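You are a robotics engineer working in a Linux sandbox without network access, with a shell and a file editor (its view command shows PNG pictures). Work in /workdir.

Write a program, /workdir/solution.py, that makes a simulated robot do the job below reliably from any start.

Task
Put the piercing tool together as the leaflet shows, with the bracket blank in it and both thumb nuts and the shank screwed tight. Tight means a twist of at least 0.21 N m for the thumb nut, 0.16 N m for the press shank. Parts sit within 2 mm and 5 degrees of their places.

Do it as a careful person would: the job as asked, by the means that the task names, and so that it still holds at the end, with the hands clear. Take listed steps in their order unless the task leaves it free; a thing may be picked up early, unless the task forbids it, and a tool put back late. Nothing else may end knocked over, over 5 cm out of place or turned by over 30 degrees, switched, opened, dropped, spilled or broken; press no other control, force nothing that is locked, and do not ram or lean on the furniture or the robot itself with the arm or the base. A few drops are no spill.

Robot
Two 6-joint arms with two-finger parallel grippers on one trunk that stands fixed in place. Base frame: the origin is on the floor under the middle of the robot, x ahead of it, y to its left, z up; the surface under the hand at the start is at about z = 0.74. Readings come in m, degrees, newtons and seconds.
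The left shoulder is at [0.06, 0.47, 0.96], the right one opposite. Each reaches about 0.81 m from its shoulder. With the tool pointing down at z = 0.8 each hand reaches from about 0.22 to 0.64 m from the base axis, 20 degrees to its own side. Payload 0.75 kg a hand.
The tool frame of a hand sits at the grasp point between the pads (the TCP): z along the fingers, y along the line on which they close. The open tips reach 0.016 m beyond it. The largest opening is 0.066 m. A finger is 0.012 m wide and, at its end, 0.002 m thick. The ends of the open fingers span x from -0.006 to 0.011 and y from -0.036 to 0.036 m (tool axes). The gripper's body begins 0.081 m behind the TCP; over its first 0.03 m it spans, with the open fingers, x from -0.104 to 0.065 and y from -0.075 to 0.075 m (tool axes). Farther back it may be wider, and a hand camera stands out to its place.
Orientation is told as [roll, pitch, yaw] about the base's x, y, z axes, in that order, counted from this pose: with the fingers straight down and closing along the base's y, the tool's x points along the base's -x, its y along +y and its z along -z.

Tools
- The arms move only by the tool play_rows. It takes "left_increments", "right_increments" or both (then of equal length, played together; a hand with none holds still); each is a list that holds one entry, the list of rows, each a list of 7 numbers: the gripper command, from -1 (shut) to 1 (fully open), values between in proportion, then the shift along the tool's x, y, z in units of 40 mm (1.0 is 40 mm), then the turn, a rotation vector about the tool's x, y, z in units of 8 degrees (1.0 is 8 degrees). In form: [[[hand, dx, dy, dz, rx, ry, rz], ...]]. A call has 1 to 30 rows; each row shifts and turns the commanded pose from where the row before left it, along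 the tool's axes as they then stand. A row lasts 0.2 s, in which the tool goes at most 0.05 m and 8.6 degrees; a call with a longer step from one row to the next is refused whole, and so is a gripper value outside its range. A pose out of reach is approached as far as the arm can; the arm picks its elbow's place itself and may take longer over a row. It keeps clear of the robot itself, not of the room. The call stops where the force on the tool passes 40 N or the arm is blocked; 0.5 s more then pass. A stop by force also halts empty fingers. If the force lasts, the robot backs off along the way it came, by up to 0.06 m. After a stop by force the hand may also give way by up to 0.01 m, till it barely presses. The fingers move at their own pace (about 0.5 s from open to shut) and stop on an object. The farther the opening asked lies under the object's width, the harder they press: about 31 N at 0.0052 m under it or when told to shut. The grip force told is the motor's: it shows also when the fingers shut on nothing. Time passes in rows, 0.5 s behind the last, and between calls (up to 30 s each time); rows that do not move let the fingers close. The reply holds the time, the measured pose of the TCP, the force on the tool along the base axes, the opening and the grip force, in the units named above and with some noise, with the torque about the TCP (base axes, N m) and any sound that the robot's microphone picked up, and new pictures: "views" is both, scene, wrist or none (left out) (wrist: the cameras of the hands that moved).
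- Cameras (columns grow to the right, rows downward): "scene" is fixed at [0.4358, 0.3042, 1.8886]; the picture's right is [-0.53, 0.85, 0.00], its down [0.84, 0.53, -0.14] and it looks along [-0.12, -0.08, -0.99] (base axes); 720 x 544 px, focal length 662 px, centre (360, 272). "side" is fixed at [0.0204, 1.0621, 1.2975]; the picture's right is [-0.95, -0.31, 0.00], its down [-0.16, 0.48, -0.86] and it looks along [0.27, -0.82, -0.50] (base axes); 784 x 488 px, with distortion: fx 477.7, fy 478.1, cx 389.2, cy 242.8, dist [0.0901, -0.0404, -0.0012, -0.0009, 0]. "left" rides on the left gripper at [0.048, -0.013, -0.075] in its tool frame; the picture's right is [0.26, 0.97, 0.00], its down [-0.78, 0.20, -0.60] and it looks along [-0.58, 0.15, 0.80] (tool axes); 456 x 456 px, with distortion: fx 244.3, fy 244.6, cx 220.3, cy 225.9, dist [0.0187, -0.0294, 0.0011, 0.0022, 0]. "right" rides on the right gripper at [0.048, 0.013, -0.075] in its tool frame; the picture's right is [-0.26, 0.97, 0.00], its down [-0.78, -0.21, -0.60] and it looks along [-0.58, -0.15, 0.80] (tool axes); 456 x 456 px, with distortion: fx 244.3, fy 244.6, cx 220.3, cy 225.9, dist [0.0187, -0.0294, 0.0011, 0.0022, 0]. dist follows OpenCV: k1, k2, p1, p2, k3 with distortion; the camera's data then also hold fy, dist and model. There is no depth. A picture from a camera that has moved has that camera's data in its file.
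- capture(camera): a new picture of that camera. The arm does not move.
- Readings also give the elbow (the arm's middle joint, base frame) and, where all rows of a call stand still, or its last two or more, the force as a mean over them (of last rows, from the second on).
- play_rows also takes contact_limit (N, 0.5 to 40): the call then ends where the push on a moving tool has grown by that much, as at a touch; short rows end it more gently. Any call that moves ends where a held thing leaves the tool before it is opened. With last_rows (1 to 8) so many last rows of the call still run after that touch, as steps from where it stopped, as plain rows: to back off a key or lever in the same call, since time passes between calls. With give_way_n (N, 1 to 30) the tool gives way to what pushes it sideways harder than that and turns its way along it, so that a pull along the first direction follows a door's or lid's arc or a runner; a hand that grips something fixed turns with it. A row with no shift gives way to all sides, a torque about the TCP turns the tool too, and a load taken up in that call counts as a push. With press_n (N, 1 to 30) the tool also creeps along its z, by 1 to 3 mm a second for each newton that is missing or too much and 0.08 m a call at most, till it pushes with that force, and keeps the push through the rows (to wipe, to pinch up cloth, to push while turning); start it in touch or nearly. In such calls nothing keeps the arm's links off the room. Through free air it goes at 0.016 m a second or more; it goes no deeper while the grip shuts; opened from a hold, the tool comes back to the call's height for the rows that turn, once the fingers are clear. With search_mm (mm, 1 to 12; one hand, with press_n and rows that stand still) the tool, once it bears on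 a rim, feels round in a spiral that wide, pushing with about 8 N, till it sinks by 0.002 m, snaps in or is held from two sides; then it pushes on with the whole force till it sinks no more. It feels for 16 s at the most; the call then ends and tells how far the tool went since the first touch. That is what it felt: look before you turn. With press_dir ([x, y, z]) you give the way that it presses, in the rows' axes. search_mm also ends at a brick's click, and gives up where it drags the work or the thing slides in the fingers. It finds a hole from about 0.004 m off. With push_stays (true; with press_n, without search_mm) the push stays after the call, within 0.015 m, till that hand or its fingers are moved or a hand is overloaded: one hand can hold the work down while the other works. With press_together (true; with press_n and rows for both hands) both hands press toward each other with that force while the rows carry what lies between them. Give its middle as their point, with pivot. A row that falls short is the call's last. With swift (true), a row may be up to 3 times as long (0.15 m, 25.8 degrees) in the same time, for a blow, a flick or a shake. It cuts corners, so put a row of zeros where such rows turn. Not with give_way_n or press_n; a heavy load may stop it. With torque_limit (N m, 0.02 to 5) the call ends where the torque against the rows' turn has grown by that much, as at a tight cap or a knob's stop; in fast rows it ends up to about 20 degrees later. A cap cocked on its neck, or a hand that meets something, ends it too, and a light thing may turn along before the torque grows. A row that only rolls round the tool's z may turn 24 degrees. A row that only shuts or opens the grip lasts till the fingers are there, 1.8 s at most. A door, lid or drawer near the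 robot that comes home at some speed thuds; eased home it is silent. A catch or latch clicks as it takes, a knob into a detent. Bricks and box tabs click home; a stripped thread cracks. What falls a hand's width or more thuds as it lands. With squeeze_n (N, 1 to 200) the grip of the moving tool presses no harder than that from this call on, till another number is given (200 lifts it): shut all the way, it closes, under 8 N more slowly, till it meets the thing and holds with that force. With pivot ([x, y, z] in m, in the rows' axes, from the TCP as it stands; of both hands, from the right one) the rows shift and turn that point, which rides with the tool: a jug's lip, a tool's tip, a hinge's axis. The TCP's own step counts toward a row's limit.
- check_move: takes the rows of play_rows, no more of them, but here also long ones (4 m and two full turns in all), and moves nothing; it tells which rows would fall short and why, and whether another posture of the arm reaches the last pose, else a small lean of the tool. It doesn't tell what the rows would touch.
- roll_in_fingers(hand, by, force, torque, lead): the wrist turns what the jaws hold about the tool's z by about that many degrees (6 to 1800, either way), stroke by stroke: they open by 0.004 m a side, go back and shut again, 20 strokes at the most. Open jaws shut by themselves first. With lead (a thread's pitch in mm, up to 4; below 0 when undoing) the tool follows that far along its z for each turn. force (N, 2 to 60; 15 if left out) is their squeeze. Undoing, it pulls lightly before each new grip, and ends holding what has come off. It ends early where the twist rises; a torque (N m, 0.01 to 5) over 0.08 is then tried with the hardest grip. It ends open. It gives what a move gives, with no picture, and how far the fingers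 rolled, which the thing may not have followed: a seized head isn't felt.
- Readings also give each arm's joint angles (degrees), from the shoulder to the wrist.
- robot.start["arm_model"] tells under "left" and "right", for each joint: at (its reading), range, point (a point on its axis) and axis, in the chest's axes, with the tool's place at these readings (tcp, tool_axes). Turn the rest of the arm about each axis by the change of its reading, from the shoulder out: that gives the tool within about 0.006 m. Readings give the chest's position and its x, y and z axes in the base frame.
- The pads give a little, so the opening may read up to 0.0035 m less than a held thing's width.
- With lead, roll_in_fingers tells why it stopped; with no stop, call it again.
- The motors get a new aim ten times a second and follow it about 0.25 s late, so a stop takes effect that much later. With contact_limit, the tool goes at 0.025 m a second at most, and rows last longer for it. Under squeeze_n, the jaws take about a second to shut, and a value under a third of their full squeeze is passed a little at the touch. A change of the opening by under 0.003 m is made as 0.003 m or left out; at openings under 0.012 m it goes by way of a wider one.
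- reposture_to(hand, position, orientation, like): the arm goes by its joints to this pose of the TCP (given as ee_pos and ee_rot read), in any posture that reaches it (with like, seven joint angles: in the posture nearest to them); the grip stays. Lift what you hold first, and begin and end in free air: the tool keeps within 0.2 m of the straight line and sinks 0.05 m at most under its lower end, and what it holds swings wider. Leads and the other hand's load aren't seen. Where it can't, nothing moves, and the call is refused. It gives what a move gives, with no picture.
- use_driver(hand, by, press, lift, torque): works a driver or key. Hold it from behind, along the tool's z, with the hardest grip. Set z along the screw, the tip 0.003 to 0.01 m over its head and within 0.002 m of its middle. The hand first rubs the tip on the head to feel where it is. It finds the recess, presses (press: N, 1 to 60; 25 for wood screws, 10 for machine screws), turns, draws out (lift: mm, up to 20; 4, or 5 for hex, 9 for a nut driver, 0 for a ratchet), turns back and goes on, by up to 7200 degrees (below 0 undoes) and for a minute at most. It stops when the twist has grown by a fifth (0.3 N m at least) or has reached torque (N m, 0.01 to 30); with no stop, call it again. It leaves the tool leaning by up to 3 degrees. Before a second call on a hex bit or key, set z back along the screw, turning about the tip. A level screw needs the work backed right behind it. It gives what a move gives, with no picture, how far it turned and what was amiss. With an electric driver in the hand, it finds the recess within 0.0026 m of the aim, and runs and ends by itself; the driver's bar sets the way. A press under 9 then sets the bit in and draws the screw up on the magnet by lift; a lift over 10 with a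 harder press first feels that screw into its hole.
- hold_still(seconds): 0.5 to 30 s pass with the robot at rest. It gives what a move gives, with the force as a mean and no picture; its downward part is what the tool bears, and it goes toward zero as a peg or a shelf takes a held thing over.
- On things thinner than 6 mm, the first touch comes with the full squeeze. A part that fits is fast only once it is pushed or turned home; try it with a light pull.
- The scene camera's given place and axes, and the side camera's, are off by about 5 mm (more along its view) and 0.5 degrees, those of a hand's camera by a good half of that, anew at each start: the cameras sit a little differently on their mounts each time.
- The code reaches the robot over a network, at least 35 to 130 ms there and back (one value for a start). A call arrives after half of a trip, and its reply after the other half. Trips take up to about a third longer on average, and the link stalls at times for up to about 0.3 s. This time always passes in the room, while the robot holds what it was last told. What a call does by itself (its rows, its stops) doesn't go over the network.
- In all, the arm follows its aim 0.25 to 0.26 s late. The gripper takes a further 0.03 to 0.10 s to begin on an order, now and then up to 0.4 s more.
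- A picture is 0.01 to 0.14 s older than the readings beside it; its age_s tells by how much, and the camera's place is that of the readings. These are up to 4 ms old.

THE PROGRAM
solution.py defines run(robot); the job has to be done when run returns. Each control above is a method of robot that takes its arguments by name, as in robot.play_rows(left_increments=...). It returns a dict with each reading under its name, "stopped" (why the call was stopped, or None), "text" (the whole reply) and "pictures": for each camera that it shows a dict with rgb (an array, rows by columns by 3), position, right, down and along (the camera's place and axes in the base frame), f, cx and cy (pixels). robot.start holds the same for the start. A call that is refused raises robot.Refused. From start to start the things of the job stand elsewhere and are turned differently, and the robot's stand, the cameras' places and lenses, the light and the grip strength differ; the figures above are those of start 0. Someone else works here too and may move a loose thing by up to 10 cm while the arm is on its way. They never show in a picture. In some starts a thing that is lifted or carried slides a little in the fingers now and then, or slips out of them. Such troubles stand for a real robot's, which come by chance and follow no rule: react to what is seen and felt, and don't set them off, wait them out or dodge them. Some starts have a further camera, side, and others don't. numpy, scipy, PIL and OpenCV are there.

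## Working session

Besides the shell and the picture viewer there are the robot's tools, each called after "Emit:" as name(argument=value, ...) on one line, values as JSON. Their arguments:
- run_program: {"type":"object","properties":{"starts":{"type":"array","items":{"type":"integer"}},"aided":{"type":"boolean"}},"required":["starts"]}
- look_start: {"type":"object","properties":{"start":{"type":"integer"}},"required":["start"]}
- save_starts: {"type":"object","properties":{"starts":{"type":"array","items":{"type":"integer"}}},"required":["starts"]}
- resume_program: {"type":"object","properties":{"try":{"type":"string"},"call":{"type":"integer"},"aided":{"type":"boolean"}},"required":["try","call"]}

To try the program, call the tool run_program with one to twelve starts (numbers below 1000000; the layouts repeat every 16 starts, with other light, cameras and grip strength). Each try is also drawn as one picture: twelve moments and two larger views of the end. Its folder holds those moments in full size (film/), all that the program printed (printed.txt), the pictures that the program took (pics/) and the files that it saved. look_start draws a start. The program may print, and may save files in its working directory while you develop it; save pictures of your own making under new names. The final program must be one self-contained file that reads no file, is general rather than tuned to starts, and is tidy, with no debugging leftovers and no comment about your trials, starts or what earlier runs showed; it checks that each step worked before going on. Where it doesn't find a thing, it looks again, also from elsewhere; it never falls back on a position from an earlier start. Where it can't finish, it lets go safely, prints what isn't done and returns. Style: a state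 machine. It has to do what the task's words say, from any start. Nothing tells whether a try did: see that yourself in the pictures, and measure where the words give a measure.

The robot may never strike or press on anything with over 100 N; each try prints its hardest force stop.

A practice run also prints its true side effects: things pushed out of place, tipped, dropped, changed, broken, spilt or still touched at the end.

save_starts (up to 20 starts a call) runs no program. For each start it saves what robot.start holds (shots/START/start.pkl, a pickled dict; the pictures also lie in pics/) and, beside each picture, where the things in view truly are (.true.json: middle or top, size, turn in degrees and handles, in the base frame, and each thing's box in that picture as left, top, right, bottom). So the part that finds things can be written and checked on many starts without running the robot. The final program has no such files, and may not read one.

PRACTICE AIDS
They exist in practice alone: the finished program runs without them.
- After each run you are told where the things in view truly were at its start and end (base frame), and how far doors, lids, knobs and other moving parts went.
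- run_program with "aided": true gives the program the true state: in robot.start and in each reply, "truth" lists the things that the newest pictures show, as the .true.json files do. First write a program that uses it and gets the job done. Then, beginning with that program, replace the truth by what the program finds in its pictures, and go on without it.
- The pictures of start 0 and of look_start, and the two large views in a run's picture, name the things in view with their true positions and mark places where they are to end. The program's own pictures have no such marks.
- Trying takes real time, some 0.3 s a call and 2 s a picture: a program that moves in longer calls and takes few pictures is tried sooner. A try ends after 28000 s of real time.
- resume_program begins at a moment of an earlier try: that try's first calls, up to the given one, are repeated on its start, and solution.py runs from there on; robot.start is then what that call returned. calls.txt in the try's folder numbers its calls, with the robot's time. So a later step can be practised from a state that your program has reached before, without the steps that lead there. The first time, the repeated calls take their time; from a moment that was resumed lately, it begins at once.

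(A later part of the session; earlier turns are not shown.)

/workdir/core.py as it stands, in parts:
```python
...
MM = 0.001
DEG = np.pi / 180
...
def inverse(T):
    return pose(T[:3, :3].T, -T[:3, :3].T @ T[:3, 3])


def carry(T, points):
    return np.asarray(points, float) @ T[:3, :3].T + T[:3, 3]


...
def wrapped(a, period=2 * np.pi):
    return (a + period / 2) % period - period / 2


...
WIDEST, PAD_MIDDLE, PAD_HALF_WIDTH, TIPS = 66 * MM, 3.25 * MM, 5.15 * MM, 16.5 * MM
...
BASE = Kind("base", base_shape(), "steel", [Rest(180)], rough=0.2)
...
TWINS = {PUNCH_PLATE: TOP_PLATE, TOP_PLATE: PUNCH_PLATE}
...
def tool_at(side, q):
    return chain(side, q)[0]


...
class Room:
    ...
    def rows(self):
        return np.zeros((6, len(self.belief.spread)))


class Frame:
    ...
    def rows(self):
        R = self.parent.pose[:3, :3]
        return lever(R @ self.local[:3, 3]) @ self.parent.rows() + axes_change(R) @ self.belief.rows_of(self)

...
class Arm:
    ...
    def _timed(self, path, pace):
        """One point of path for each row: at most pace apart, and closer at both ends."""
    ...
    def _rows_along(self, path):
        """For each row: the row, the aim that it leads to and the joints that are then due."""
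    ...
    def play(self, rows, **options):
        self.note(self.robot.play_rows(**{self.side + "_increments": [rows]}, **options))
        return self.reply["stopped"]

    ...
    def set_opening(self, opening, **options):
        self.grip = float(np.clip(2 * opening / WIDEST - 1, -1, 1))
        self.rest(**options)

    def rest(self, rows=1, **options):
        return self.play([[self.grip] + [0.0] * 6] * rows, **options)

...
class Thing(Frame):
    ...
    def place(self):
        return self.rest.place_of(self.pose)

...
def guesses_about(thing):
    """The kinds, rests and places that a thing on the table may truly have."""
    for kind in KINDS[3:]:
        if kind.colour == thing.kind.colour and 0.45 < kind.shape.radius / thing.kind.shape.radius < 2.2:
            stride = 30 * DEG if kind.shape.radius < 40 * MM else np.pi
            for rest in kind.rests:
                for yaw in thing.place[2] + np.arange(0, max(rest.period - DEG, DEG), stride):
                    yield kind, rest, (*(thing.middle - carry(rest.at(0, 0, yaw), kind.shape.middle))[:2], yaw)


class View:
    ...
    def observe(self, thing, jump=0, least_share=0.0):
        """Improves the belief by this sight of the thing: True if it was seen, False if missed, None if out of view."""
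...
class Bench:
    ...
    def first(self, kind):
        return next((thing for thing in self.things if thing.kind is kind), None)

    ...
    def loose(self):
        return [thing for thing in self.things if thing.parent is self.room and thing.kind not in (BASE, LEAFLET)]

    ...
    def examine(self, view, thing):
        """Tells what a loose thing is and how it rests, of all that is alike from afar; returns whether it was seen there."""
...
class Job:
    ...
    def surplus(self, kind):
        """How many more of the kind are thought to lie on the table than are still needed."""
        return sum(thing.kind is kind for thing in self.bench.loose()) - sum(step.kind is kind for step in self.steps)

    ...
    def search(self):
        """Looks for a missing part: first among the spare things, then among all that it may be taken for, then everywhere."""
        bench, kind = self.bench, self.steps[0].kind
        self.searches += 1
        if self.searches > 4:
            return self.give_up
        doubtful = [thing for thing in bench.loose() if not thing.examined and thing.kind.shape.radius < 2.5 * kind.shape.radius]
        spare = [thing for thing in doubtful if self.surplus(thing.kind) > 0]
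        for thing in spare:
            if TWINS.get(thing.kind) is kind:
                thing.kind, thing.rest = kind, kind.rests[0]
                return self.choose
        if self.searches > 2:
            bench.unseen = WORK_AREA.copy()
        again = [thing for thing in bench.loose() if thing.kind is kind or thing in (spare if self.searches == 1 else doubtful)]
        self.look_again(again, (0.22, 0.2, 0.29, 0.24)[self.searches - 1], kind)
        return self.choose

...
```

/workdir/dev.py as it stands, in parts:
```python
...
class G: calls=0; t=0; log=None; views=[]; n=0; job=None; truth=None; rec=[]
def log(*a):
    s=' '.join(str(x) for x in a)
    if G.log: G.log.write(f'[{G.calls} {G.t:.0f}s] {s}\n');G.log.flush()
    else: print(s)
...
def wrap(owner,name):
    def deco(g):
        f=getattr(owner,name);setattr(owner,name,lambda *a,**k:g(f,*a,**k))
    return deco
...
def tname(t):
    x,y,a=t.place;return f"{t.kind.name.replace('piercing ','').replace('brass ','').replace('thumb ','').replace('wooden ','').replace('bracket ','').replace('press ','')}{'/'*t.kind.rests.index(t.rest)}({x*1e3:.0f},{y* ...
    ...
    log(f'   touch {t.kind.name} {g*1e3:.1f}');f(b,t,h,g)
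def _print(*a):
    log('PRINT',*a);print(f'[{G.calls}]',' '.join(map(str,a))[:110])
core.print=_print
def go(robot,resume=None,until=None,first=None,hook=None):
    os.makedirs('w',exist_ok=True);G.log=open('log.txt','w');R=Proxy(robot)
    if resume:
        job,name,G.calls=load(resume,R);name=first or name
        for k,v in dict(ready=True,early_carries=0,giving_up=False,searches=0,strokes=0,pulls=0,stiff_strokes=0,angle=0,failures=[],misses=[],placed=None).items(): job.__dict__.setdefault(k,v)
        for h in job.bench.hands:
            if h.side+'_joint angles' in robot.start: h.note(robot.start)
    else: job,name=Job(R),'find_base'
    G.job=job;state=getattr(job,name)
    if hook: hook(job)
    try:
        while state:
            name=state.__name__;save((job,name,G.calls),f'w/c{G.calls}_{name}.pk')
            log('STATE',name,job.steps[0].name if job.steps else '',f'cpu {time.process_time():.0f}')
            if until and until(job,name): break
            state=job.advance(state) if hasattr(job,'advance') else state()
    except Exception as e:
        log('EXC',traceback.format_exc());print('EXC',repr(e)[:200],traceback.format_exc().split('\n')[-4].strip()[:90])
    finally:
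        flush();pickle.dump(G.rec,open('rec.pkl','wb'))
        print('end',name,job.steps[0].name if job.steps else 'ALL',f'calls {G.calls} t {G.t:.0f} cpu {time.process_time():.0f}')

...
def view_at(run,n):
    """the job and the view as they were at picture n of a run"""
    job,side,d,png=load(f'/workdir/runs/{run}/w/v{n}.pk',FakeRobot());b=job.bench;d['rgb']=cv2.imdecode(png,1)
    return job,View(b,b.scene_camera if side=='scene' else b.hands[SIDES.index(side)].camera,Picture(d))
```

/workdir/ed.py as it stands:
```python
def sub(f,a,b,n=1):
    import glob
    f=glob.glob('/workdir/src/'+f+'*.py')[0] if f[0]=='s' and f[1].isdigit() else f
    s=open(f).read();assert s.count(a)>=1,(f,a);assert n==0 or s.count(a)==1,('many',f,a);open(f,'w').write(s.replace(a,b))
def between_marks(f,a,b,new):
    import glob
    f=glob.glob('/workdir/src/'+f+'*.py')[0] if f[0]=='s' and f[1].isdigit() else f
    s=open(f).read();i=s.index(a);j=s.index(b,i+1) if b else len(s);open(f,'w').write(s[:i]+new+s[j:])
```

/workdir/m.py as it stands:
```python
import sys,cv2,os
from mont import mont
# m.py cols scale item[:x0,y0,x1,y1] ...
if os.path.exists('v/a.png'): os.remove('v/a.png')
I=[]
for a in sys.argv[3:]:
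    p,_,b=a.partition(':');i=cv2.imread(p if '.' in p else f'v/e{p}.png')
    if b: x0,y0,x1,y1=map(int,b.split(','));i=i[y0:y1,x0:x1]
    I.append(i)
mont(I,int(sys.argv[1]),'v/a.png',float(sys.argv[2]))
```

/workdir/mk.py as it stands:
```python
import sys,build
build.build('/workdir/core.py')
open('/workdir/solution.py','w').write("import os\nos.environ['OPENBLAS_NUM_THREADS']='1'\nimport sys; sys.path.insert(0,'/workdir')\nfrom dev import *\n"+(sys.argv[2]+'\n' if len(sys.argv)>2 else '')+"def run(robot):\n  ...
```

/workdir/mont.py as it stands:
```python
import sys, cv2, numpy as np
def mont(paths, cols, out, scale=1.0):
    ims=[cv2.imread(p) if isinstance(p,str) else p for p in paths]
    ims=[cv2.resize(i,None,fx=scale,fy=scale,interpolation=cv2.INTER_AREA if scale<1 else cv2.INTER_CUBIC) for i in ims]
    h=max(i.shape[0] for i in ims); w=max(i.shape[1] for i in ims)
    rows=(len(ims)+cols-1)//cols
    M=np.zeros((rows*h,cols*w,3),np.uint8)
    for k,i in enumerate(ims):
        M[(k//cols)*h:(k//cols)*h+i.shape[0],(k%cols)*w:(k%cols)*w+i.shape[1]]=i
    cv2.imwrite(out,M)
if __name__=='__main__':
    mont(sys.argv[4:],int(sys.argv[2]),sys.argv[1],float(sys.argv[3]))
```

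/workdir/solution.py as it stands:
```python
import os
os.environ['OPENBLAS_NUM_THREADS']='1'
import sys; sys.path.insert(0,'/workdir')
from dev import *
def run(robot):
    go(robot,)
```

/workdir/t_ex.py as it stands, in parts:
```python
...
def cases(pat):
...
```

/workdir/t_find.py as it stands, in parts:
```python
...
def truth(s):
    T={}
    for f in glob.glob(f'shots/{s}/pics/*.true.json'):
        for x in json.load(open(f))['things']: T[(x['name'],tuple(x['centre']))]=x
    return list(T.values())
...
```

```bash
cd /workdir && cat > e1.py <<'E'
from ed import *
sub('s60','''                for yaw in thing.place[2] + np.arange(0, max(rest.period - DEG, DEG), stride):
''','''                for yaw in thing.place[2] + (wrapped(np.arange(0, rest.period - DEG, stride), rest.period) if rest.period else np.zeros(1)):
''')
sub('s80','''        doubtful = [thing for thing in bench.loose() if not thing.examined and thing.kind.shape.radius < 2.5 * kind.shape.radius]
        spare = [thing for thing in doubtful if self.surplus(thing.kind) > 0]
        for thing in spare:
            if TWINS.get(thing.kind) is kind:
''','''        doubtful = [thing for thing in bench.loose() if thing.kind.shape.radius < 2.5 * kind.shape.radius]
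        spare = [thing for thing in doubtful if self.surplus(thing.kind) > 0]
        for thing in spare:
            if TWINS.get(thing.kind) is kind and not thing.examined:
''')
sub('s80','(0.22, 0.2, 0.29, 0.24)[self.searches - 1], kind)','(0.2, 0.18, 0.27, 0.22)[self.searches - 1] + 0.9 * kind.shape.radius, kind)')
sub('dev.py','def _print(*a):','''G.drop=None;G.state='';G.dropped=[];G.watch=None
@wrap(Arm,'follow')
def _(f,h,path,*a,**k):
    j=G.job
    if G.drop and h.held and G.state in('bring','set_down') and not a and len(j.steps) not in G.dropped:
        G.dropped.append(len(j.steps));rng,p,lo=G.drop
        if rng.random()<(p(j) if callable(p) else p):
            plan=h._rows_along(h._timed(path,36*MM))[:30];n=int(len(plan)*(lo+(1-lo)*rng.random()));rows=[list(r[0]) for r in plan[:n+3]]
            for r in rows[n:]: r[0]=float(min(1,2*(h.opening+.014)/WIDEST-1))
            h.play(rows);h.aim=plan[len(rows)-1][1];G.watch=h.held.kind.name
            at=carry(inverse(j.bench.first(BASE).pose),carry(tool_at(h.side,plan[min(n,len(plan)-1)][2])@h.held.local,h.held.kind.shape.middle))
            log('DROP',G.watch,f'row {n}/{len(plan)}',at*1e3);h.rest(2);h.set_opening(0);return 'dropped'
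    return f(h,path,*a,**k)
@wrap(Bench,'look_from_above')
def _(f,b):
    v=f(b)
    if G.watch and G.truth:
        T=G.truth['things'] if isinstance(G.truth,dict) else G.truth;B=inverse(b.first(BASE).pose)
        log('LANDED',G.watch,*[f"{carry(B,np.array(x['centre']))*1e3} t{x.get('tilt',0):.0f}" for x in T if x['name']==G.watch]);G.watch=None
    return v
def _print(*a):''')
sub('dev.py',"def go(robot,resume=None,until=None,first=None,hook=None):","def go(robot,resume=None,until=None,first=None,hook=None,drop=None):\n    if drop: G.drop=(np.random.default_rng(int(abs(robot.start['pictures']['scene']['rgb'].astype(int).sum()))),*drop)")
sub('dev.py',"name=state.__name__;save","G.state=name=state.__name__;save")
sub('dev.py',"log('PRINT',*a);print(f'[{G.calls}]',' '.join(map(str,a))[:110])","log('PRINT',*a)\n    if 'dropped' not in str(a): print(f'[{G.calls}]',' '.join(map(str,a))[:70])")
E
python e1.py && python mk.py "drop=(0.6,0.0), until=lambda j,n: len(j.steps)==1 and n=='turn'" && cat > t_x.py <<'E'
from t_ex import *
import contextlib,collections
C=collections.Counter()
for run,n,nxt in list(cases('037_start[456][95]'))+list(cases('032_start[42][42]')):
    job,v=view_at(run,n);b=job.bench;t=job.leg.thing
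    if v.hand is None: continue
    with contextlib.redirect_stdout(io.StringIO()):
        v.observe(b.first(BASE));a=tname(t);k=t.kind,t.rest;t.examined=False;r=b.examine(v,t)
    if k!=(t.kind,t.rest) or not r: C[run[4:],a.split('(')[0],tname(t).split('(')[0],r,nxt]+=1
    else: C['same',nxt]+=1
for k,v in C.items(): print(k,v)
E
python t_x.py
```

```text
('same', 'take') 36
('start49', 'spacer', 'spacer/', True, 'choose') 20
('start55', 'die spring', 'die spring/', True, 'take') 1
('start55', 'die spring', 'die spring/', True, 'choose') 7
('same', 'slide') 8
('start59', 'die plate', 'die plate', False, 'choose') 1
('same', 'lift') 50
('start22', 'nut', 'nut//', True, 'lift') 1
('start24', 'die plate', 'die plate', False, 'choose') 1
('same', 'choose') 2
('start44', 'punch/', 'shank/', True, 'recover') 1
('start44', 'punch/', 'shank/', True, 'choose') 1
```

Emit:
run_program(starts=[64,65,67,69,71,73], aided=true)

```text
start 64: the program ran to its end; ended at 2562 s after 1869 calls; force stops 0; side effects: ds shank on the floor; picture: runs/038_start64/film.png
truly, at the start (base frame, m): die plate middle [0.278, 0.358, 0.759], turned -97.0 degrees; bracket blank middle [0.284, 0.63, 0.75], turned 57.0 degrees; punch plate middle [0.507, 0.517, 0.745], turned 135.0 degrees; top plate middle [0.487, -0.025, 0.753], turned 98.0 degrees; die bush middle [0.469, 0.119, 0.747], turned 13.0 degrees; brass spacer middle [0.205, 0.263, 0.75], turned -64.0 degrees; die spring middle [0.226, 0.194, 0.759], turned -12.0 degrees; piercing punch middle [0.392, -0.214, 0.745], turned -134.0 degrees; die bush middle [0.378, 0.321, 0.747], turned 148.0 degrees; brass spacer middle [0.458, 0.281, 0.75], turned 44.0 degrees; die spring middle [0.215, 0.401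, 0.759], turned -71.0 degrees; piercing punch middle [0.327, -0.165, 0.745], turned 175.0 degrees; thumb nut middle [0.301, -0.044, 0.747], turned 138.0 degrees; thumb nut middle [0.294, -0.249, 0.747], turned -115.0 degrees; press shank middle [0.284, 0.074, 0.753], turned 13.0 degrees; leaflet middle [0.613, 0.202, 0.883], turned -89.0 degrees
truly, at the end (base frame, m): die plate middle [0.386, 0.156, 0.777], turned 90.0 degrees; bracket blank middle [0.386, 0.155, 0.782], turned -90.0 degrees; punch plate middle [0.507, 0.517, 0.745], turned 135.0 degrees; top plate middle [0.487, -0.025, 0.753], turned 98.0 degrees; die bush middle [0.392, 0.085, 0.774], turned 135.0 degrees; brass spacer middle [0.48, 0.324, 0.75], turned -173.0 degrees; die spring middle [0.226, 0.194, 0.759], turned -12.0 degrees; piercing punch middle [0.392, -0.214, 0.745], turned -134.0 degrees; die bush middle [0.386, 0.197, 0.765], turned 137.0 degrees; brass spacer middle [0.427, 0.138, 0.768], turned 0.0 degrees; die spring middle [0.215, 0.401, 0.759], turned -71.0 degrees; piercing punch middle [0.327, -0.165, 0.745], turned 175.0 degrees; thumb nut middle [0.301, -0.044, 0.747], turned 138.0 degrees; thumb nut middle [0.294, -0.249, 0.747], turned -115.0 degrees; press shank middle [0.374, 0.741, 0.014], turned 178.0 degrees
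[547] Trouble: the brass spacer on the right does not go in
[820] Trouble: the brass spacer on the right does not go in
[1070] Trouble: the brass spacer on the right does not go in
[1317] Trouble: the brass spacer on the right does not go in
[1585] Trouble: the brass spacer on the right does not go in
[1856] Trouble: the brass spacer on the right does not go in
[1869] Not done: brass spacer on the right, brass spacer on the left, die spr
end report brass spacer on the right calls 1869 t 2562 cpu 133

start 65: the program ran to its end; ended at 1555 s after 684 calls; force stops 0; side effects: none; picture: runs/038_start65/film.png
truly, at the start (base frame, m): die plate middle [0.242, 0.328, 0.759], turned 105.0 degrees; bracket blank middle [0.329, 0.532, 0.75], turned -178.0 degrees; punch plate middle [0.419, 0.331, 0.745], turned 14.0 degrees; top plate middle [0.486, -0.192, 0.753], turned 74.0 degrees; die bush middle [0.309, 0.42, 0.747], turned -71.0 degrees; brass spacer middle [0.496, 0.05, 0.75], turned 54.0 degrees; die spring middle [0.474, 0.148, 0.759], turned -61.0 degrees; piercing punch middle [0.254, -0.095, 0.745], turned -31.0 degrees; die bush middle [0.472, 0.429, 0.747], turned -152.0 degrees; brass spacer middle [0.277, 0.173, 0.75], turned 153.0 degrees; die spring middle [0.206, 0.114, 0.759], turned 156.0 degrees; piercing punch middle [0.353, -0.292, 0.745], turned -91.0 degrees; thumb nut middle [0.322, 0.021, 0.747], turned 81.0 degrees; thumb nut middle [0.309, -0.06, 0.747], turned -85.0 degrees; press shank middle [0.389, -0.163, 0.753], turned -101.0 degrees; leaflet middle [0.614, 0.139, 0.883], turned -89.0 degrees
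truly, at the end (base frame, m): 
[684] Not done: die spring on the left, punch plate, piercing punch on the r
end report die spring on the left calls 684 t 1555 cpu 127

start 67: the program ran to its end; ended at 793 s after 294 calls; force stops 0; side effects: none; picture: runs/038_start67/film.png
truly, at the start (base frame, m): die plate middle [0.301, 0.131, 0.759], turned -122.0 degrees; bracket blank middle [0.371, 0.57, 0.75], turned 103.0 degrees; punch plate middle [0.521, 0.128, 0.745], turned -78.0 degrees; top plate middle [0.487, -0.212, 0.753], turned -94.0 degrees; die bush middle [0.548, 0.343, 0.747], turned -177.0 degrees; brass spacer middle [0.254, 0.277, 0.75], turned 62.0 degrees; die spring middle [0.492, 0.445, 0.759], turned 156.0 degrees; piercing punch middle [0.371, -0.053, 0.745], turned -71.0 degrees; die bush middle [0.326, 0.265, 0.747], turned -112.0 degrees; brass spacer middle [0.447, 0.283, 0.75], turned 70.0 degrees; die spring middle [0.401, 0.288, 0.759], turned -31.0 degrees; piercing punch middle [0.675, -0.181, 0.745], turned 8.0 degrees; thumb nut middle [0.265, -0.035, 0.747], turned 95.0 degrees; thumb nut middle [0.305, -0.171, 0.747], turned -42.0 degrees; press shank middle [0.602, -0.143, 0.753], turned 77.0 degrees; leaflet middle [0.664, 0.135, 0.883], turned -89.0 degrees
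truly, at the end (base frame, m): die plate middle [0.436, 0.104, 0.777], turned -90.0 degrees; bracket blank middle [0.371, 0.57, 0.75], turned 103.0 degrees; punch plate middle [0.521, 0.128, 0.745], turned -78.0 degrees; top plate middle [0.486, -0.212, 0.753], turned -95.0 degrees; die bush middle [0.436, 0.062, 0.772], turned -115.0 degrees; brass spacer middle [0.254, 0.277, 0.75], turned 62.0 degrees; die spring middle [0.492, 0.445, 0.759], turned 156.0 degrees; piercing punch middle [0.371, -0.053, 0.745], turned -71.0 degrees; die bush middle [0.084, 0.165, 0.054], turned 69.0 degrees; brass spacer middle [0.447, 0.283, 0.75], turned 70.0 degrees; die spring middle [0.401, 0.288, 0.759], turned -31.0 degrees; piercing punch middle [0.675, -0.181, 0.745], turned 8.0 degrees; thumb nut middle [0.265, -0.035, 0.747], turned 95.0 degrees; thumb nut middle [0.305, -0.171, 0.747], turned -42.0 degrees; press shank middle [0.602, -0.143, 0.753], turned 77.0 degrees
[294] Not done: die bush on the left, bracket blank, brass spacer on the rig
end report die bush on the left calls 294 t 793 cpu 97

start 69: the program ran to its end; ended at 889 s after 392 calls; force stops 0; side effects: none; picture: runs/038_start69/film.png
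truly, at the start (base frame, m): die plate middle [0.394, 0.415, 0.759], turned -179.0 degrees; bracket blank middle [0.449, 0.646, 0.75], turned -106.0 degrees; punch plate middle [0.587, 0.437, 0.745], turned -91.0 degrees; top plate middle [0.579, -0.225, 0.753], turned 102.0 degrees; die bush middle [0.306, 0.199, 0.747], turned 28.0 degrees; brass spacer middle [0.575, 0.232, 0.75], turned -73.0 degrees; die spring middle [0.402, 0.251, 0.759], turned 43.0 degrees; piercing punch middle [0.577, 0.139, 0.745], turned -141.0 degrees; die bush middle [0.457, 0.315, 0.747], turned -17.0 degrees; brass spacer middle [0.495, 0.411, 0.75], turned 127.0 degrees; die spring middle [0.511, 0.345, 0.759], turned -114.0 degrees; piercing punch middle [0.374, 0.032, 0.745], turned 17.0 degrees; thumb nut middle [0.378, -0.128, 0.747], turned 144.0 degrees; thumb nut middle [0.485, -0.255, 0.747], turned -152.0 degrees; press shank middle [0.408, -0.287, 0.753], turned 12.0 degrees
truly, at the end (base frame, m): die plate middle [0.486, 0.154, 0.777], turned -90.0 degrees; bracket blank middle [0.489, 0.269, 0.761], turned -44.0 degrees; punch plate middle [0.587, 0.437, 0.745], turned -91.0 degrees; top plate middle [0.579, -0.225, 0.753], turned 102.0 degrees; die bush middle [0.486, 0.113, 0.765], turned -14.0 degrees; brass spacer middle [0.575, 0.232, 0.75], turned -73.0 degrees; die spring middle [0.402, 0.25, 0.759], turned 44.0 degrees; piercing punch middle [0.301, -0.09, 0.745], turned 151.0 degrees; die bush middle [0.486, 0.196, 0.765], turned 20.0 degrees; brass spacer middle [0.495, 0.411, 0.75], turned 127.0 degrees; die spring middle [0.511, 0.345, 0.759], turned -114.0 degrees; piercing punch middle [0.374, 0.032, 0.745], turned 17.0 degrees; thumb nut middle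 [0.378, -0.128, 0.747], turned 144.0 degrees; thumb nut middle [0.485, -0.255, 0.747], turned -152.0 degrees; press shank middle [0.408, -0.287, 0.753], turned 12.0 degrees
[392] Not done: bracket blank, brass spacer on the right, brass spacer on th
end report bracket blank calls 392 t 889 cpu 89

start 71: the program ran to its end; ended at 1784 s after 1144 calls; force stops 0; side effects: none; picture: runs/038_start71/film.png
truly, at the start (base frame, m): die plate middle [0.459, 0.454, 0.759], turned 13.0 degrees; bracket blank middle [0.471, 0.625, 0.75], turned -68.0 degrees; punch plate middle [0.686, 0.543, 0.745], turned -115.0 degrees; top plate middle [0.691, -0.19, 0.753], turned 74.0 degrees; die bush middle [0.284, 0.478, 0.747], turned 89.0 degrees; brass spacer middle [0.419, 0.212, 0.75], turned -65.0 degrees; die spring middle [0.579, 0.224, 0.759], turned -134.0 degrees; piercing punch middle [0.32, 0.121, 0.745], turned 70.0 degrees; die bush middle [0.615, 0.374, 0.747], turned 108.0 degrees; brass spacer middle [0.357, 0.281, 0.75], turned -25.0 degrees; die spring middle [0.58, 0.141, 0.759], turned 148.0 degrees; piercing punch middle [0.593, 0.073, 0.745], turned 127.0 degrees; thumb nut middle [0.473, -0.198, 0.747], turned 80.0 degrees; thumb nut middle [0.308, 0.019, 0.747], turned -99.0 degrees; press shank middle [0.383, 0.082, 0.753], turned 74.0 degrees
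truly, at the end (base frame, m): die plate middle [0.485, 0.155, 0.777], turned 90.0 degrees; bracket blank middle [0.485, 0.155, 0.782], turned -91.0 degrees; punch plate middle [0.486, 0.154, 0.821], turned 90.0 degrees; top plate middle [0.485, 0.154, 0.839], turned -90.0 degrees; die bush middle [0.485, 0.197, 0.765], turned -154.0 degrees; brass spacer middle [0.485, 0.07, 0.768], turned -80.0 degrees; die spring middle [0.485, 0.07, 0.797], turned -25.0 degrees; piercing punch middle [0.486, 0.196, 0.812], turned 120.0 degrees; die bush middle [0.484, 0.114, 0.765], turned -59.0 degrees; brass spacer middle [0.485, 0.238, 0.768], turned -38.0 degrees; die spring middle [0.486, 0.239, 0.797], turned 173.0 degrees; piercing punch middle [0.486, 0.113, 0.812], turned 75.0 degrees; thumb nut middle [0.473, -0.198, 0.747], turned 80.0 degrees; thumb nut middle [0.485, 0.071, 0.852], turned 117.0 degrees; press shank middle [0.383, 0.082, 0.753], turned 74.0 degrees
[1012] Trouble: the fingers miss the thumb nut
[1036] Trouble: the fingers miss the thumb nut
[1060] Trouble: the fingers miss the thumb nut
[1084] Trouble: the fingers miss the thumb nut
[1107] Trouble: the fingers miss the thumb nut
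[1131] Trouble: the fingers miss the thumb nut
[1144] Not done: thumb nut on the right, thumb nut on the left, press shank
end report thumb nut on the right calls 1144 t 1784 cpu 126

start 73: the program ran to its end; ended at 2513 s after 1493 calls; force stops 0; side effects: ds shank is still touched; picture: runs/038_start73/film.png
truly, at the start (base frame, m): die plate middle [0.267, -0.016, 0.759], turned -94.0 degrees; bracket blank middle [0.375, 0.532, 0.75], turned -13.0 degrees; punch plate middle [0.457, 0.372, 0.745], turned -163.0 degrees; top plate middle [0.497, -0.042, 0.753], turned -103.0 degrees; die bush middle [0.387, -0.04, 0.747], turned -1.0 degrees; brass spacer middle [0.344, -0.057, 0.75], turned 93.0 degrees; die spring middle [0.424, 0.282, 0.759], turned 134.0 degrees; piercing punch middle [0.587, -0.169, 0.745], turned -74.0 degrees; die bush middle [0.463, 0.459, 0.747], turned -76.0 degrees; brass spacer middle [0.301, 0.23, 0.75], turned 16.0 degrees; die spring middle [0.509, 0.258, 0.759], turned 116.0 degrees; piercing punch middle [0.323, 0.126, 0.745], turned -166.0 degrees; thumb nut middle [0.438, -0.21, 0.747], turned -170.0 degrees; thumb nut middle [0.332, -0.187, 0.747], turned -101.0 degrees; press shank middle [0.685, -0.217, 0.753], turned -66.0 degrees; leaflet middle [0.664, 0.105, 0.883], turned -90.0 degrees
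truly, at the end (base frame, m): die plate middle [0.435, 0.105, 0.777], turned -90.0 degrees; bracket blank middle [0.436, 0.105, 0.782], turned -90.0 degrees; punch plate middle [0.435, 0.104, 0.821], turned -90.0 degrees; top plate middle [0.436, 0.104, 0.839], turned 90.0 degrees; die bush middle [0.435, 0.146, 0.765], turned -146.0 degrees; brass spacer middle [0.435, 0.021, 0.768], turned -174.0 degrees; die spring middle [0.436, 0.189, 0.797], turned 134.0 degrees; piercing punch middle [0.436, 0.064, 0.812], turned 98.0 degrees; die bush middle [0.435, 0.064, 0.765], turned -169.0 degrees; brass spacer middle [0.435, 0.189, 0.768], turned -156.0 degrees; die spring middle [0.435, 0.02, 0.797], turned -129.0 degrees; piercing punch middle [0.436, 0.146, 0.812], turned -127.0 degrees; thumb nut middle [0.435, 0.021, 0.848], turned -87.0 degrees; thumb nut middle [0.435, 0.189, 0.848], turned -154.0 degrees; press shank middle [0.435, 0.104, 0.87], turned -108.0 degrees; leaflet middle [0.664, 0.105, 0.883], turned -90.0 degrees
[598] Trouble: stopped in row 8 (left hand): the held thing left the tool; t
[1140] Trouble: stopped in row 4 (right hand): the held thing left the tool; 
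end turn press shank calls 1493 t 2512 cpu 220
```

```bash
cd /workdir && for s in 64 65 67 69 71 73; do echo == $s; grep -h "DROP\|LANDED\|PRINT.*left the" runs/038_start$s/log.txt | sed 's/ [0-9]*s\]/]/; s/  */ /g' | cut -c1-120 | awk '/DROP|PRINT/{printf "%s%s",(NR>1?"\n":""),$0;next}{$1="";$2="";$3="";$4="";printf " ->%s",$0}END{print ""}' | cut -c1-190; done
```

```text
== 64
[44] DROP die plate row 23/30 [-43.1 -22. 202.9] ->    [ 18.5 -78.4 18.9] t0
[102] DROP die bush row 25/28 [53.2 -3.1 80. ] ->    [66.6 -5.8 36.9] t180 [-161.5 -7. 6.9] t0
[126] DROP die bush row 25/27 [-39.5 -0.8 56.2] ->    [66.6 -5.7 36.8] t180 [-39.2 91.6 6.9] t0
[212] DROP bracket blank row 4/28 [-478.4 -62. 128.6] ->    [-481.4 -80.9 9.8] t0
[277] DROP brass spacer row 8/12 [ 59.8 18.2 135.6] ->    [-105.6 -180.5 9.8] t0 [22.2 39.9 27.8] t0
== 65
[47] DROP die plate row 2/30 [-168.3 -133.4 103.5] ->    [-168.7 -136.8 19. ] t0
[153] DROP die bush row 11/22 [-180.9 -5. 130.6] ->    [-257.5 42.2 8. ] t90 [43.4 4.1 25.1] t0
[269] DROP brass spacer row 6/11 [ 57.7 -28. 167.6] ->    [106.7 114.3 10.1] t0 [ 54.5 -158.5 10.2] t180
[395] DROP brass spacer row 6/11 [-21.6 -42.5 123.1] ->    [85.4 2.8 28.1] t0 [ 53.5 -159. 24.1] t180
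[489] DROP die spring row 12/30 [ 39.3 67.1 132.6] ->    [ 9.1 92.1 19. ] t0 [ 40.3 -187.1 19.2] t0
[559] DROP die spring row 12/19 [-191.3 137.9 114.7] ->    [ 9. 92.2 18.9] t0 [ 40.3 -187. 19.1] t0
== 67
[67] DROP die plate row 4/13 [-18.9 -83.3 143.8] ->    [ -22.3 -126. 18.9] t0
[128] DROP die bush row 15/16 [43.6 1.6 44.9] ->    [41. 1.7 32. ] t47 [-161.1 -109.8 6.8] t0
[157] DROP die bush row 9/22 [-109.6 -54.2 120.6] ->    [41.1 1.7 32. ] t47 [ -59.2 -349.6 -686.8] t90
== 69
[93] DROP die bush row 11/30 [-89.6 -10.6 159.6] ->    [ -44. -180. 6.7] t0 [-131.9 -54.9 7.8] t90
[252] DROP bracket blank row 16/23 [-74.7 6.6 164.2] ->    [-113.9 3. 20.8] t12
== 71
[124] DROP die bush row 4/16 [-127.6 104.7 72.6] ->    [-321. -203.2 6.8] t0 [-151.3 106.4 7. ] t0
[180] DROP die bush row 5/21 [-285.5 -115.5 101.5] ->    [-307.8 -87.9 7.9] t90 [43.4 -3.9 25. ] t0
[273] DROP bracket blank row 14/22 [-107.2 16. 163.9] ->    [-195.5 7.8 10. ] t0
[382] DROP brass spacer row 5/10 [-97.3 -46.9 159. ] ->    [87.4 -3. 28. ] t0 [-102.8 -79.4 9.9] t0
[444] DROP die spring row 0/30 [-68. 92.9 48.8] ->    [-67.3 91.5 18.9] t0 [16.7 92.2 19. ] t0
[515] DROP die spring row 6/9 [-73.8 9.2 157.2] ->    [87.4 -3. 57. ] t0 [-58.3 76.4 10.9] t90
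[840] DROP thumb nut row 7/20 [ 137. -110.9 119.7] ->    [355.2 -16.1 7. ] t0 [ 136.8 -108.2 6.9] t0
== 73
[146] DROP die bush row 23/30 [ 23. -27.8 140.4] ->    [-66.5 -63.1 8. ] t90 [40.5 -4. 24.9] t0
[377] DROP brass spacer row 7/24 [-109.8 -95. 119.2] ->    [83.4 -4.1 27.7] t0 [-107.6 -104.1 9.9] t0
[463] DROP die spring row 16/19 [ 81.3 -1.4 175.2] ->    [ 1.3 -112.2 10.7] t90 [-153.6 69.8 18.6] t0
[568] DROP die spring row 18/19 [-81.6 0.2 146.3] ->    [-84.5 -3.2 56.7] t0 [84.5 -4.3 56.6] t0
[598] PRINT Trouble: stopped in row 8 (left hand): the held thing left the tool; the commanded pose is now the measured 
[707] DROP piercing punch row 17/26 [ -97. -127.8 48.6] ->    [40.6 -3.4 71.7] t0 [ -91.6 -126.2 4.7] t84
[1140] PRINT Trouble: stopped in row 4 (right hand): the held thing left the tool; the commanded pose is now the measure
[1160] DROP thumb nut row 7/8 [ 154.6 -139.4 20.3] ->    [ 83.5 -4.9 107.7] t0 [ 305.4 -109.2 6.8] t0
```

```bash
cd /workdir && awk '/^\[(1[0-9][0-9]|20[0-9]) /' runs/038_start64/log.txt | grep "STATE\|plan\|survey\|see.*bush\|DONE" | grep -v "STATE \(line\|lift\|take \)" | cut -c1-140 | head -48; grep -n "shank" runs/038_start64/log.txt | grep survey | sed 's/+.*\(shank[^ ]*\).* - /+ \1 - /' | cut -c1-120 | head
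```

```text
[101 231s]    see101 die bush True 0.82 n155 d0.7 [-0.2  0.2  0.  -0.7 -0.8 -0.1]
[101 231s] STATE bring die bush on the right cpu 28
[104 240s] STATE recover die bush on the right cpu 28
[108 244s] STATE check die bush on the right cpu 28
[110 248s]    see110 die bush True 0.72 n93 d1.6 [ 0.7  0.5  0.7 -0.7  2.9  0. ]
[110 248s] DONE die bush on the right tries 2 misses 0 strokes 0 [0.8 0.3 0. ] tilt 0.1
[110 248s] STATE choose die bush on the left cpu 29
[113 256s]    survey113 0.5s +  - 
[113 256s]    plan die bush(381,325) left lean 3 cost 2.5 stop None
[113 256s] STATE pick die bush on the left cpu 30
[116 264s]    see116 die bush True 0.89 n177 d0.6 [-0.   0.  -0.2  0.  -0.1 -0. ]
[122 271s]    see122 die bush True 0.81 n244 d0.8 [-0.1 -0.3 -0.3  0.2 -0.2 -0. ]
[125 274s]    see125 die bush True 0.82 n155 d1.1 [ 0.2  0.3 -0.1 -1.3 -0.7 -0.1]
[125 274s] STATE bring die bush on the left cpu 31
[128 283s] STATE recover die bush on the left cpu 32
[132 287s] STATE check die bush on the left cpu 32
[134 291s]    see134 die bush False 0.39 n121 d2.4 JUMP [-0.3  1.6  2.9 -2.9 -1.  -0. ]
[137 300s]    see137 die bush False 0.36 n105 d1.4 [ 0.9  2.  -0.9  4.6  1.5  0. ]
[140 312s]    see140 die bush True 0.54 n122 d1.7 JUMP [  0.5  -0.8   5.8 -11.9  -3.6  -0.3]
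[140 312s] STATE take_back die bush on the left cpu 33
[153 326s]    see153 die bush True 0.59 n137 d3.8 JUMP [ 2.6 -0.  -0.3 -0.  35.6  0.1]
[153 326s] STATE set_down die bush on the left cpu 35
[155 330s]    see155 die bush True 0.93 n130 d1.7 [ 0.2  0.4  1.3 -0.3  3.8 -0.2]
[162 339s] STATE choose die bush on the left cpu 35
[164 345s]    survey164 0.5s +  - 
[164 345s]    plan die bush(481,217) left lean 3 cost 2.5 stop None
[164 345s] STATE pick die bush on the left cpu 37
[167 355s]    see167 die bush False 0.00 n177 d0.1 [ 0.4  0.3  0.  -0.   0.   0. ]
[167 355s]    survey167 0.4s + spacer(458,287) die bush(512,300) punch/(586,535,-104) - 
[167 355s] STATE choose die bush on the left cpu 38
[169 362s]    survey169 0.4s +  - punch/(586,535,-104)
[169 362s]    plan die bush(512,300) left lean 3 cost 2.5 stop None
[169 362s] STATE pick die bush on the left cpu 39
[173 374s]    see173 die bush True 0.75 n181 d0.6 [-0.   0.   0.2 -0.   0.1 -0. ]
[179 380s]    see179 die bush True 0.64 n251 d1.7 [ 0.2 -0.   1.2 -0.2  0.1 -0. ]
[182 384s]    see182 die bush True 0.87 n153 d0.9 [-1.7  0.2  1.4 -0.3 -0.7  0. ]
[182 384s] STATE bring die bush on the left cpu 40
[185 394s]    see185 die bush True 0.67 n148 d0.8 [-0.2  0.1  0.4 -0.7 -0.1 -0.1]
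[188 397s]    see188 die bush True 0.66 n120 d0.4 [-0.8  0.   0.8 -0.1 -1.6 -0. ]
[188 397s] STATE insert die bush on the left cpu 41
[192 401s]    see192 die bush True 0.53 n119 d0.3 [-0.3  0.   0.  -0.1 -1.8 -0. ]
[192 401s] STATE push_home die bush on the left cpu 41
[192 401s] STATE release die bush on the left cpu 41
[195 404s] STATE check die bush on the left cpu 41
[197 408s]    see197 die bush True 0.82 n86 d0.8 [ 0.6 -0.2 -0.3  1.2  0.7  0. ]
[197 408s] DONE die bush on the left tries 5 misses 0 strokes 0 [ 0.6 -0.3  0. ] tilt 0.0
[197 408s] STATE choose bracket blank cpu 42
[199 414s]    survey199 0.5s +  - 
5:[6 13s]    survey6 5.8s + shank/(287,75,-166) - 
28:[25 88s]    survey25 5.0s + shank/(287,78,-166) - 
121:[88 210s]    survey88 0.5s +  - shank/(287,78,-166)
```

```bash
cd /workdir && awk '/^\[(12[89]|13[0-9]) /' runs/038_start67/log.txt | grep "STATE\|see.*bush\|DONE" | cut -c1-140; grep -h "DONE die bush" -B1 runs/037*/log.txt | grep see | cut -c1-70 | awk '{print $3,$7,$8}' | tr '\n' ';'; python m.py 4 2 runs/038_start64/w/o110.jpg:370,200,560,390 runs/038_start64/w/o197.jpg:370,200,560,390  runs/038_start67/w/o$(grep "DONE die bush" runs/038_start67/log.txt | head -1 | sed 's/\[\([0-9]*\).*/\1/').jpg:370,200,560,390 runs/037_start52/w/o$(grep "DONE die bush" runs/037_start52/log.txt | head -1 | sed 's/\[\([0-9]*\).*/\1/').jpg:370,200,560,390
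```

```text
[130 316s] STATE recover die bush on the right cpu 36
[134 321s] STATE check die bush on the right cpu 36
[136 324s]    see136 die bush False 0.49 n83 d2.6 JUMP [-2.5  2.2  0.  -1.4 -1.1  0. ]
[138 330s]    see138 die bush False 0.47 n132 d2.9 JUMP [ -1.1  -0.9   7.7   0.1 -11.6   0.2]
see95 0.88 n89;see145 0.80 n88;see96 0.91 n90;see142 0.89 n91;see152 0.85 n89;see192 0.87 n88;see217 0.81 n95;see265 0.81 n94;see115 0.93 n89;see150 0.84 n101;see126 0.89 n89;see208 0.86 n90;see122 0.92 n94;see163 0.88 n92;see112 0.74 n88;see160 0.81 n91;
```

View /workdir/v/a.png

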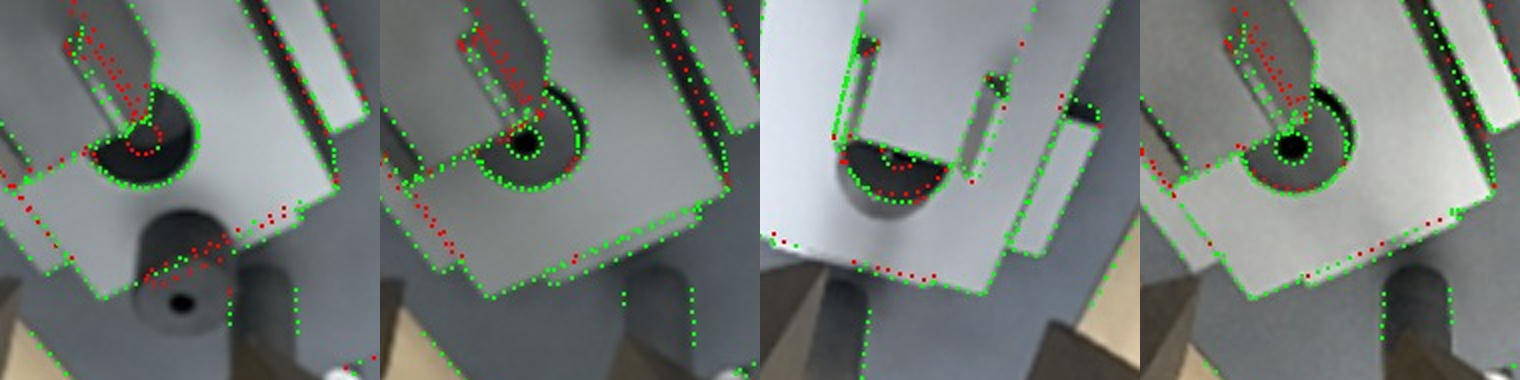

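```bash
cd /workdir && awk '/^\[(4[0-9][0-9]|5[0-9][0-9]|6[0-9][0-9]) /' runs/038_start65/log.txt | grep "plan\|survey\|DONE\|DROP\|see.*spring" | grep -v "+  - $" | cut -c1-130 | tail -28; echo; awk '/^\[(9[6-9][0-9]|10[0-3][0-9]) /' runs/038_start71/log.txt | grep -v "see.*plate\|see.*base\|mean" | cut -c1-150 | awk '/PRINT/{n++} n<2' | tail -42
```

```text
[525 1084s]    see525 die spring True 0.85 n305 d0.2 [ 0.5  0.  -0.1 -0.1  0.7 -0. ]
[541 1109s]    see541 die spring True 0.79 n271 d1.5 JUMP [ 1.4 -0.3 -0.1  0.1 -2.2  0.3]
[541 1109s] DONE die spring on the right tries 4 misses 0 strokes 0 [ 1.3 -0.3  0. ] tilt 0.0
[544 1117s]    plan die spring/(515,66,-15) left SKEW lean 100 cost 21.7 stop (1, array([479., 438.,  75.]))
[548 1131s]    see548 die spring True 0.56 n303 d1.2 [-0.3  0.  -0.5  0.1  0.2 -0.1]
[554 1137s]    see554 die spring True 0.70 n429 d0.6 [-0.2  0.1 -0.4  0.   0.  -0.1]
[558 1141s]    see558 die spring True 0.73 n294 d1.3 [ 0.6  0.6 -0.1  0.2 -0.1 -1.1]
[559 1145s] DROP die spring row 12/19 [-191.3  137.9  114.7]
[569 1166s]    survey569 0.4s + block(384,-69,90) - 
[575 1186s]    survey575 0.5s + die bush/(275,384,88) - 
[585 1224s]    survey585 0.2s +  - die bush/(275,384,88)
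[587 1232s]    survey587 0.8s + block(384,-67,90) nut(310,-60) spacer(324,19) die bush/(391,-144,156) - 
[589 1236s]    survey589 0.6s + punch/(392,-180,148) punch/(253,-95,-122) - 
[591 1240s]    survey591 0.3s + punch/(352,-291,-178) - 
[597 1260s]    survey597 0.4s + shank/(307,456,-92) - 
[599 1268s]    survey599 0.2s +  - shank/(307,456,-92)
[601 1275s]    survey601 0.7s + block(384,-69,91) shank/(388,-162,77) punch/(353,-291,-178) - 
[608 1298s]    survey608 0.5s + nut(309,-60) nut(322,22) punch/(254,-94,-122) - 
[612 1311s]    survey612 0.3s + punch/(428,730,-85) - 
[624 1353s]    survey624 0.3s +  - punch/(428,730,-85)
[641 1407s]    survey641 0.7s + shank/(387,-161,80) block(390,-75,79) punch/(354,-290,179) - 
[648 1431s]    survey648 0.4s + nut(309,-59) punch/(254,-94,-119) - 
[652 1444s]    survey652 0.5s + shank/(404,665,95) - 
[654 1450s]    survey654 0.2s +  - shank/(404,665,95)
[670 1506s]    survey670 0.5s + punch/(525,190,-92) - 
[672 1515s]    survey672 0.6s + punch/(336,477,93) - 
[677 1532s]    survey677 0.6s + punch/(463,660,89) - punch/(336,477,93)
[684 1555s]    survey684 0.5s + nut(320,21) - punch/(463,660,89)

[991 1536s]    move l 6.3 off [-2.3  2.  -6.8  0.5  0.5 -0.1] F [ 5.1 -4.1  0.3] b [-0.2 -1.2  1.6  0.2 -2.   0.1] 
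[992 1537s]    move l 7.4 off [-3.2  3.4 -4.3  0.9  0.9  0.1] F [-1.3  1.7 -1.5] b [-0.1 -1.2  1.6  0.2 -1.9  0.1] 
[993 1538s]    move l 6.4 off [-3.1  3.3 -4.   0.9  0.8  0.1] F [-3.4  3.3 -1.1] b [-0.2 -1.2  1.6  0.2 -1.7  0. ] 
[994 1539s]    grip l 0.0 -> 27.6 33.1 
[995 1540s]    move l 0.0 off [-0.3  0.7 -0.1  0.1  0.1  0. ] F [ 6.8 -6.7  4.9] b [-0.1 -1.2  1.6  0.2 -1.7  0.1] 
[995 1540s] STATE turn thumb nut on the right cpu 112
[996 1540s]    roll 20 -> -90 tw 0.10 o 26.9 [ 6.5  0.2 -4.2] 
[997 1541s]    roll 20 -> -70 tw 0.16 o 26.9 [ 7.1 -0.  -4.4] 
[999 1543s]    roll 8 -> -62 tw 0.17 o 26.9 [ 7.1 -0.1 -4.3] 
[1001 1545s]    roll 8 -> -54 tw 0.20 o 26.9 [ 7.2 -0.1 -4.5] 
[1003 1547s]    roll 8 -> -46 tw 0.23 o 26.9 [ 7.  -0.1 -4.3] 
[1005 1549s]    roll 8 -> -38 tw 0.29 o 26.9 [ 7.5 -0.4 -4.6] 
[1007 1551s]    roll 8 -> -30 tw 0.27 o 26.9 [ 7.2 -0.3 -4.5] 
[1009 1554s]    reply play_rows ['left hand out of reach, approached as far as the arm can: row 1 (row 1: the arm is stretched; short by 0.0 m and 4.0
[1009 1554s]    grip l 38.4 -> 38.9 0.1 
[1009 1554s] STATE regrip thumb nut on the right cpu 112
[1010 1554s]    move l 0.0 off [-0.5  0.9 -2.4 -1.9 -2.1  1.1] F [ 5.3 -5.7  4.9] b [-0.1 -1.2  1.6  0.2 -1.7  0.1] the left arm fell 
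[1011 1557s]    roll 150 -> 120 tw 0.04 o 38.9 [-7.3  0.3 -6.4] 
[1012 1557s] PRINT Trouble: the fingers miss the thumb nut
[1012 1557s] STATE recover thumb nut on the right cpu 113
[1014 1560s]    move l 50.8 off [-2.1  1.2  0.7 -0.2 -0.7  0. ] F [ 0.3 -0.6 -1.6] b [-0.1 -1.2  1.6  0.1 -0.7 -0.1] 
[1015 1561s] STATE check thumb nut on the right cpu 113
[1016 1565s]    move l 8.4 off [-0.4  1.  -4.2  0.5  0.1  0. ] F [ 3.8 -3.6  0. ] b [-0.2 -1.   1.6  0.2 -0.8 -0.1] 
[1017 1566s]    see1017 thumb nut True 0.83 n360 d0.3 [ 0.  -0.2  0.8 -0.2 -0.3  0. ]
[1018 1570s]    move l 10.9 off [ 2.2  0.1 -1.7 -0.2 -0.7  0.7] F [-0.5  0.3  0.4] b [-0.2 -1.2  1.6  0.3 -1.3 -0.3] 
[1019 1571s]    see1019 thumb nut True 0.90 n356 d0.4 [ 0.1  0.5  1.4  0.2 -0.7 -0.1]
[1021 1579s]    move l 24.6 off [-1.2  0.9 -3.2  0.2  0.3 -0.3] F [-5.3  5.2 -0.1] b [-0.2 -1.2  1.6  0.3 -1.4 -0.2] 
[1022 1580s]    see1022 thumb nut True 0.85 n354 d0.3 [-0.3  0.5 -0.9  0.1  1.2 -1.8]
[1022 1580s] STATE return_to_screw thumb nut on the right cpu 114
[1023 1581s]    grip l 38.4 -> 38.9 0.0 
[1024 1585s]    move l 22.4 off [-2.9  3.5 -4.9  0.7  0.5  0.5] F [ 6.6 -6.5 -0.1] b [-0.2 -1.2  1.6  0.4 -1.8 -0.3] 
[1026 1587s]    move l 6.2 off [-2.9  2.8 -2.2  0.7  0.7  0.2] F [ 5.1 -4.4 -0.1] b [-0.2 -1.2  1.6  0.4 -1.6 -0.4] 
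[1027 1588s]    move l 4.5 off [-1.5  1.3 -3.2  0.4  0.5  0.1] F [ 4.2 -5.4 -0.1] b [-0.2 -1.2  1.6  0.4 -1.7 -0.4] 
[1028 1588s]    move l 3.7 off [-2.3  1.7 -3.2  0.2  0.3  0.1] F [ 0.9 -0.8  0.7] b [-0.2 -1.2  1.6  0.3 -2.  -0.5] 
[1029 1589s]    move l 4.3 off [-3.   2.5 -3.3  0.4  0.6  0.1] F [-4.3  3.7 -0.7] b [-0.2 -1.2  1.6  0.3 -2.  -0.5] 
[1030 1590s]    move l 5.1 off [-3.5  3.  -3.5  0.6  0.7  0.1] F [-6.4  5.8 -1. ] b [-0.2 -1.2  1.6  0.3 -2.  -0.5] 
[1031 1591s]    move l 11.0 off [-4.7  4.7 -6.7  1.3  1.4 -0.1] F [-5.7  5.8 -0.3] b [-0.2 -1.2  1.6  0.3 -1.8 -0.5] 
[1032 1592s]    move l 7.6 off [-5.   4.5 -4.5  1.3  1.4 -0.1] F [-0.2 -1.   0.1] b [-0.2 -1.2  1.6  0.3 -1.7 -0.5] 
[1033 1593s]    move l 7.1 off [-5.3  4.4 -5.2  1.2  1.4 -0.1] F [ 0.2 -0.7 -0.8] b [-0.2 -1.2  1.6  0.3 -1.7 -0.5] 
[1033 1593s] STATE regrip thumb nut on the right cpu 115
[1034 1594s]    move l 0.0 off [-2.4  1.3 -2.   0.2  0.6  0.1] F [ 3.1 -4.   1.9] b [-0.2 -1.2  1.6  0.2 -2.  -0.5] 
[1035 1595s]    roll 120 -> 120 tw 0.11 o 39.1 [-14.4   7.6  -7. ] 
```

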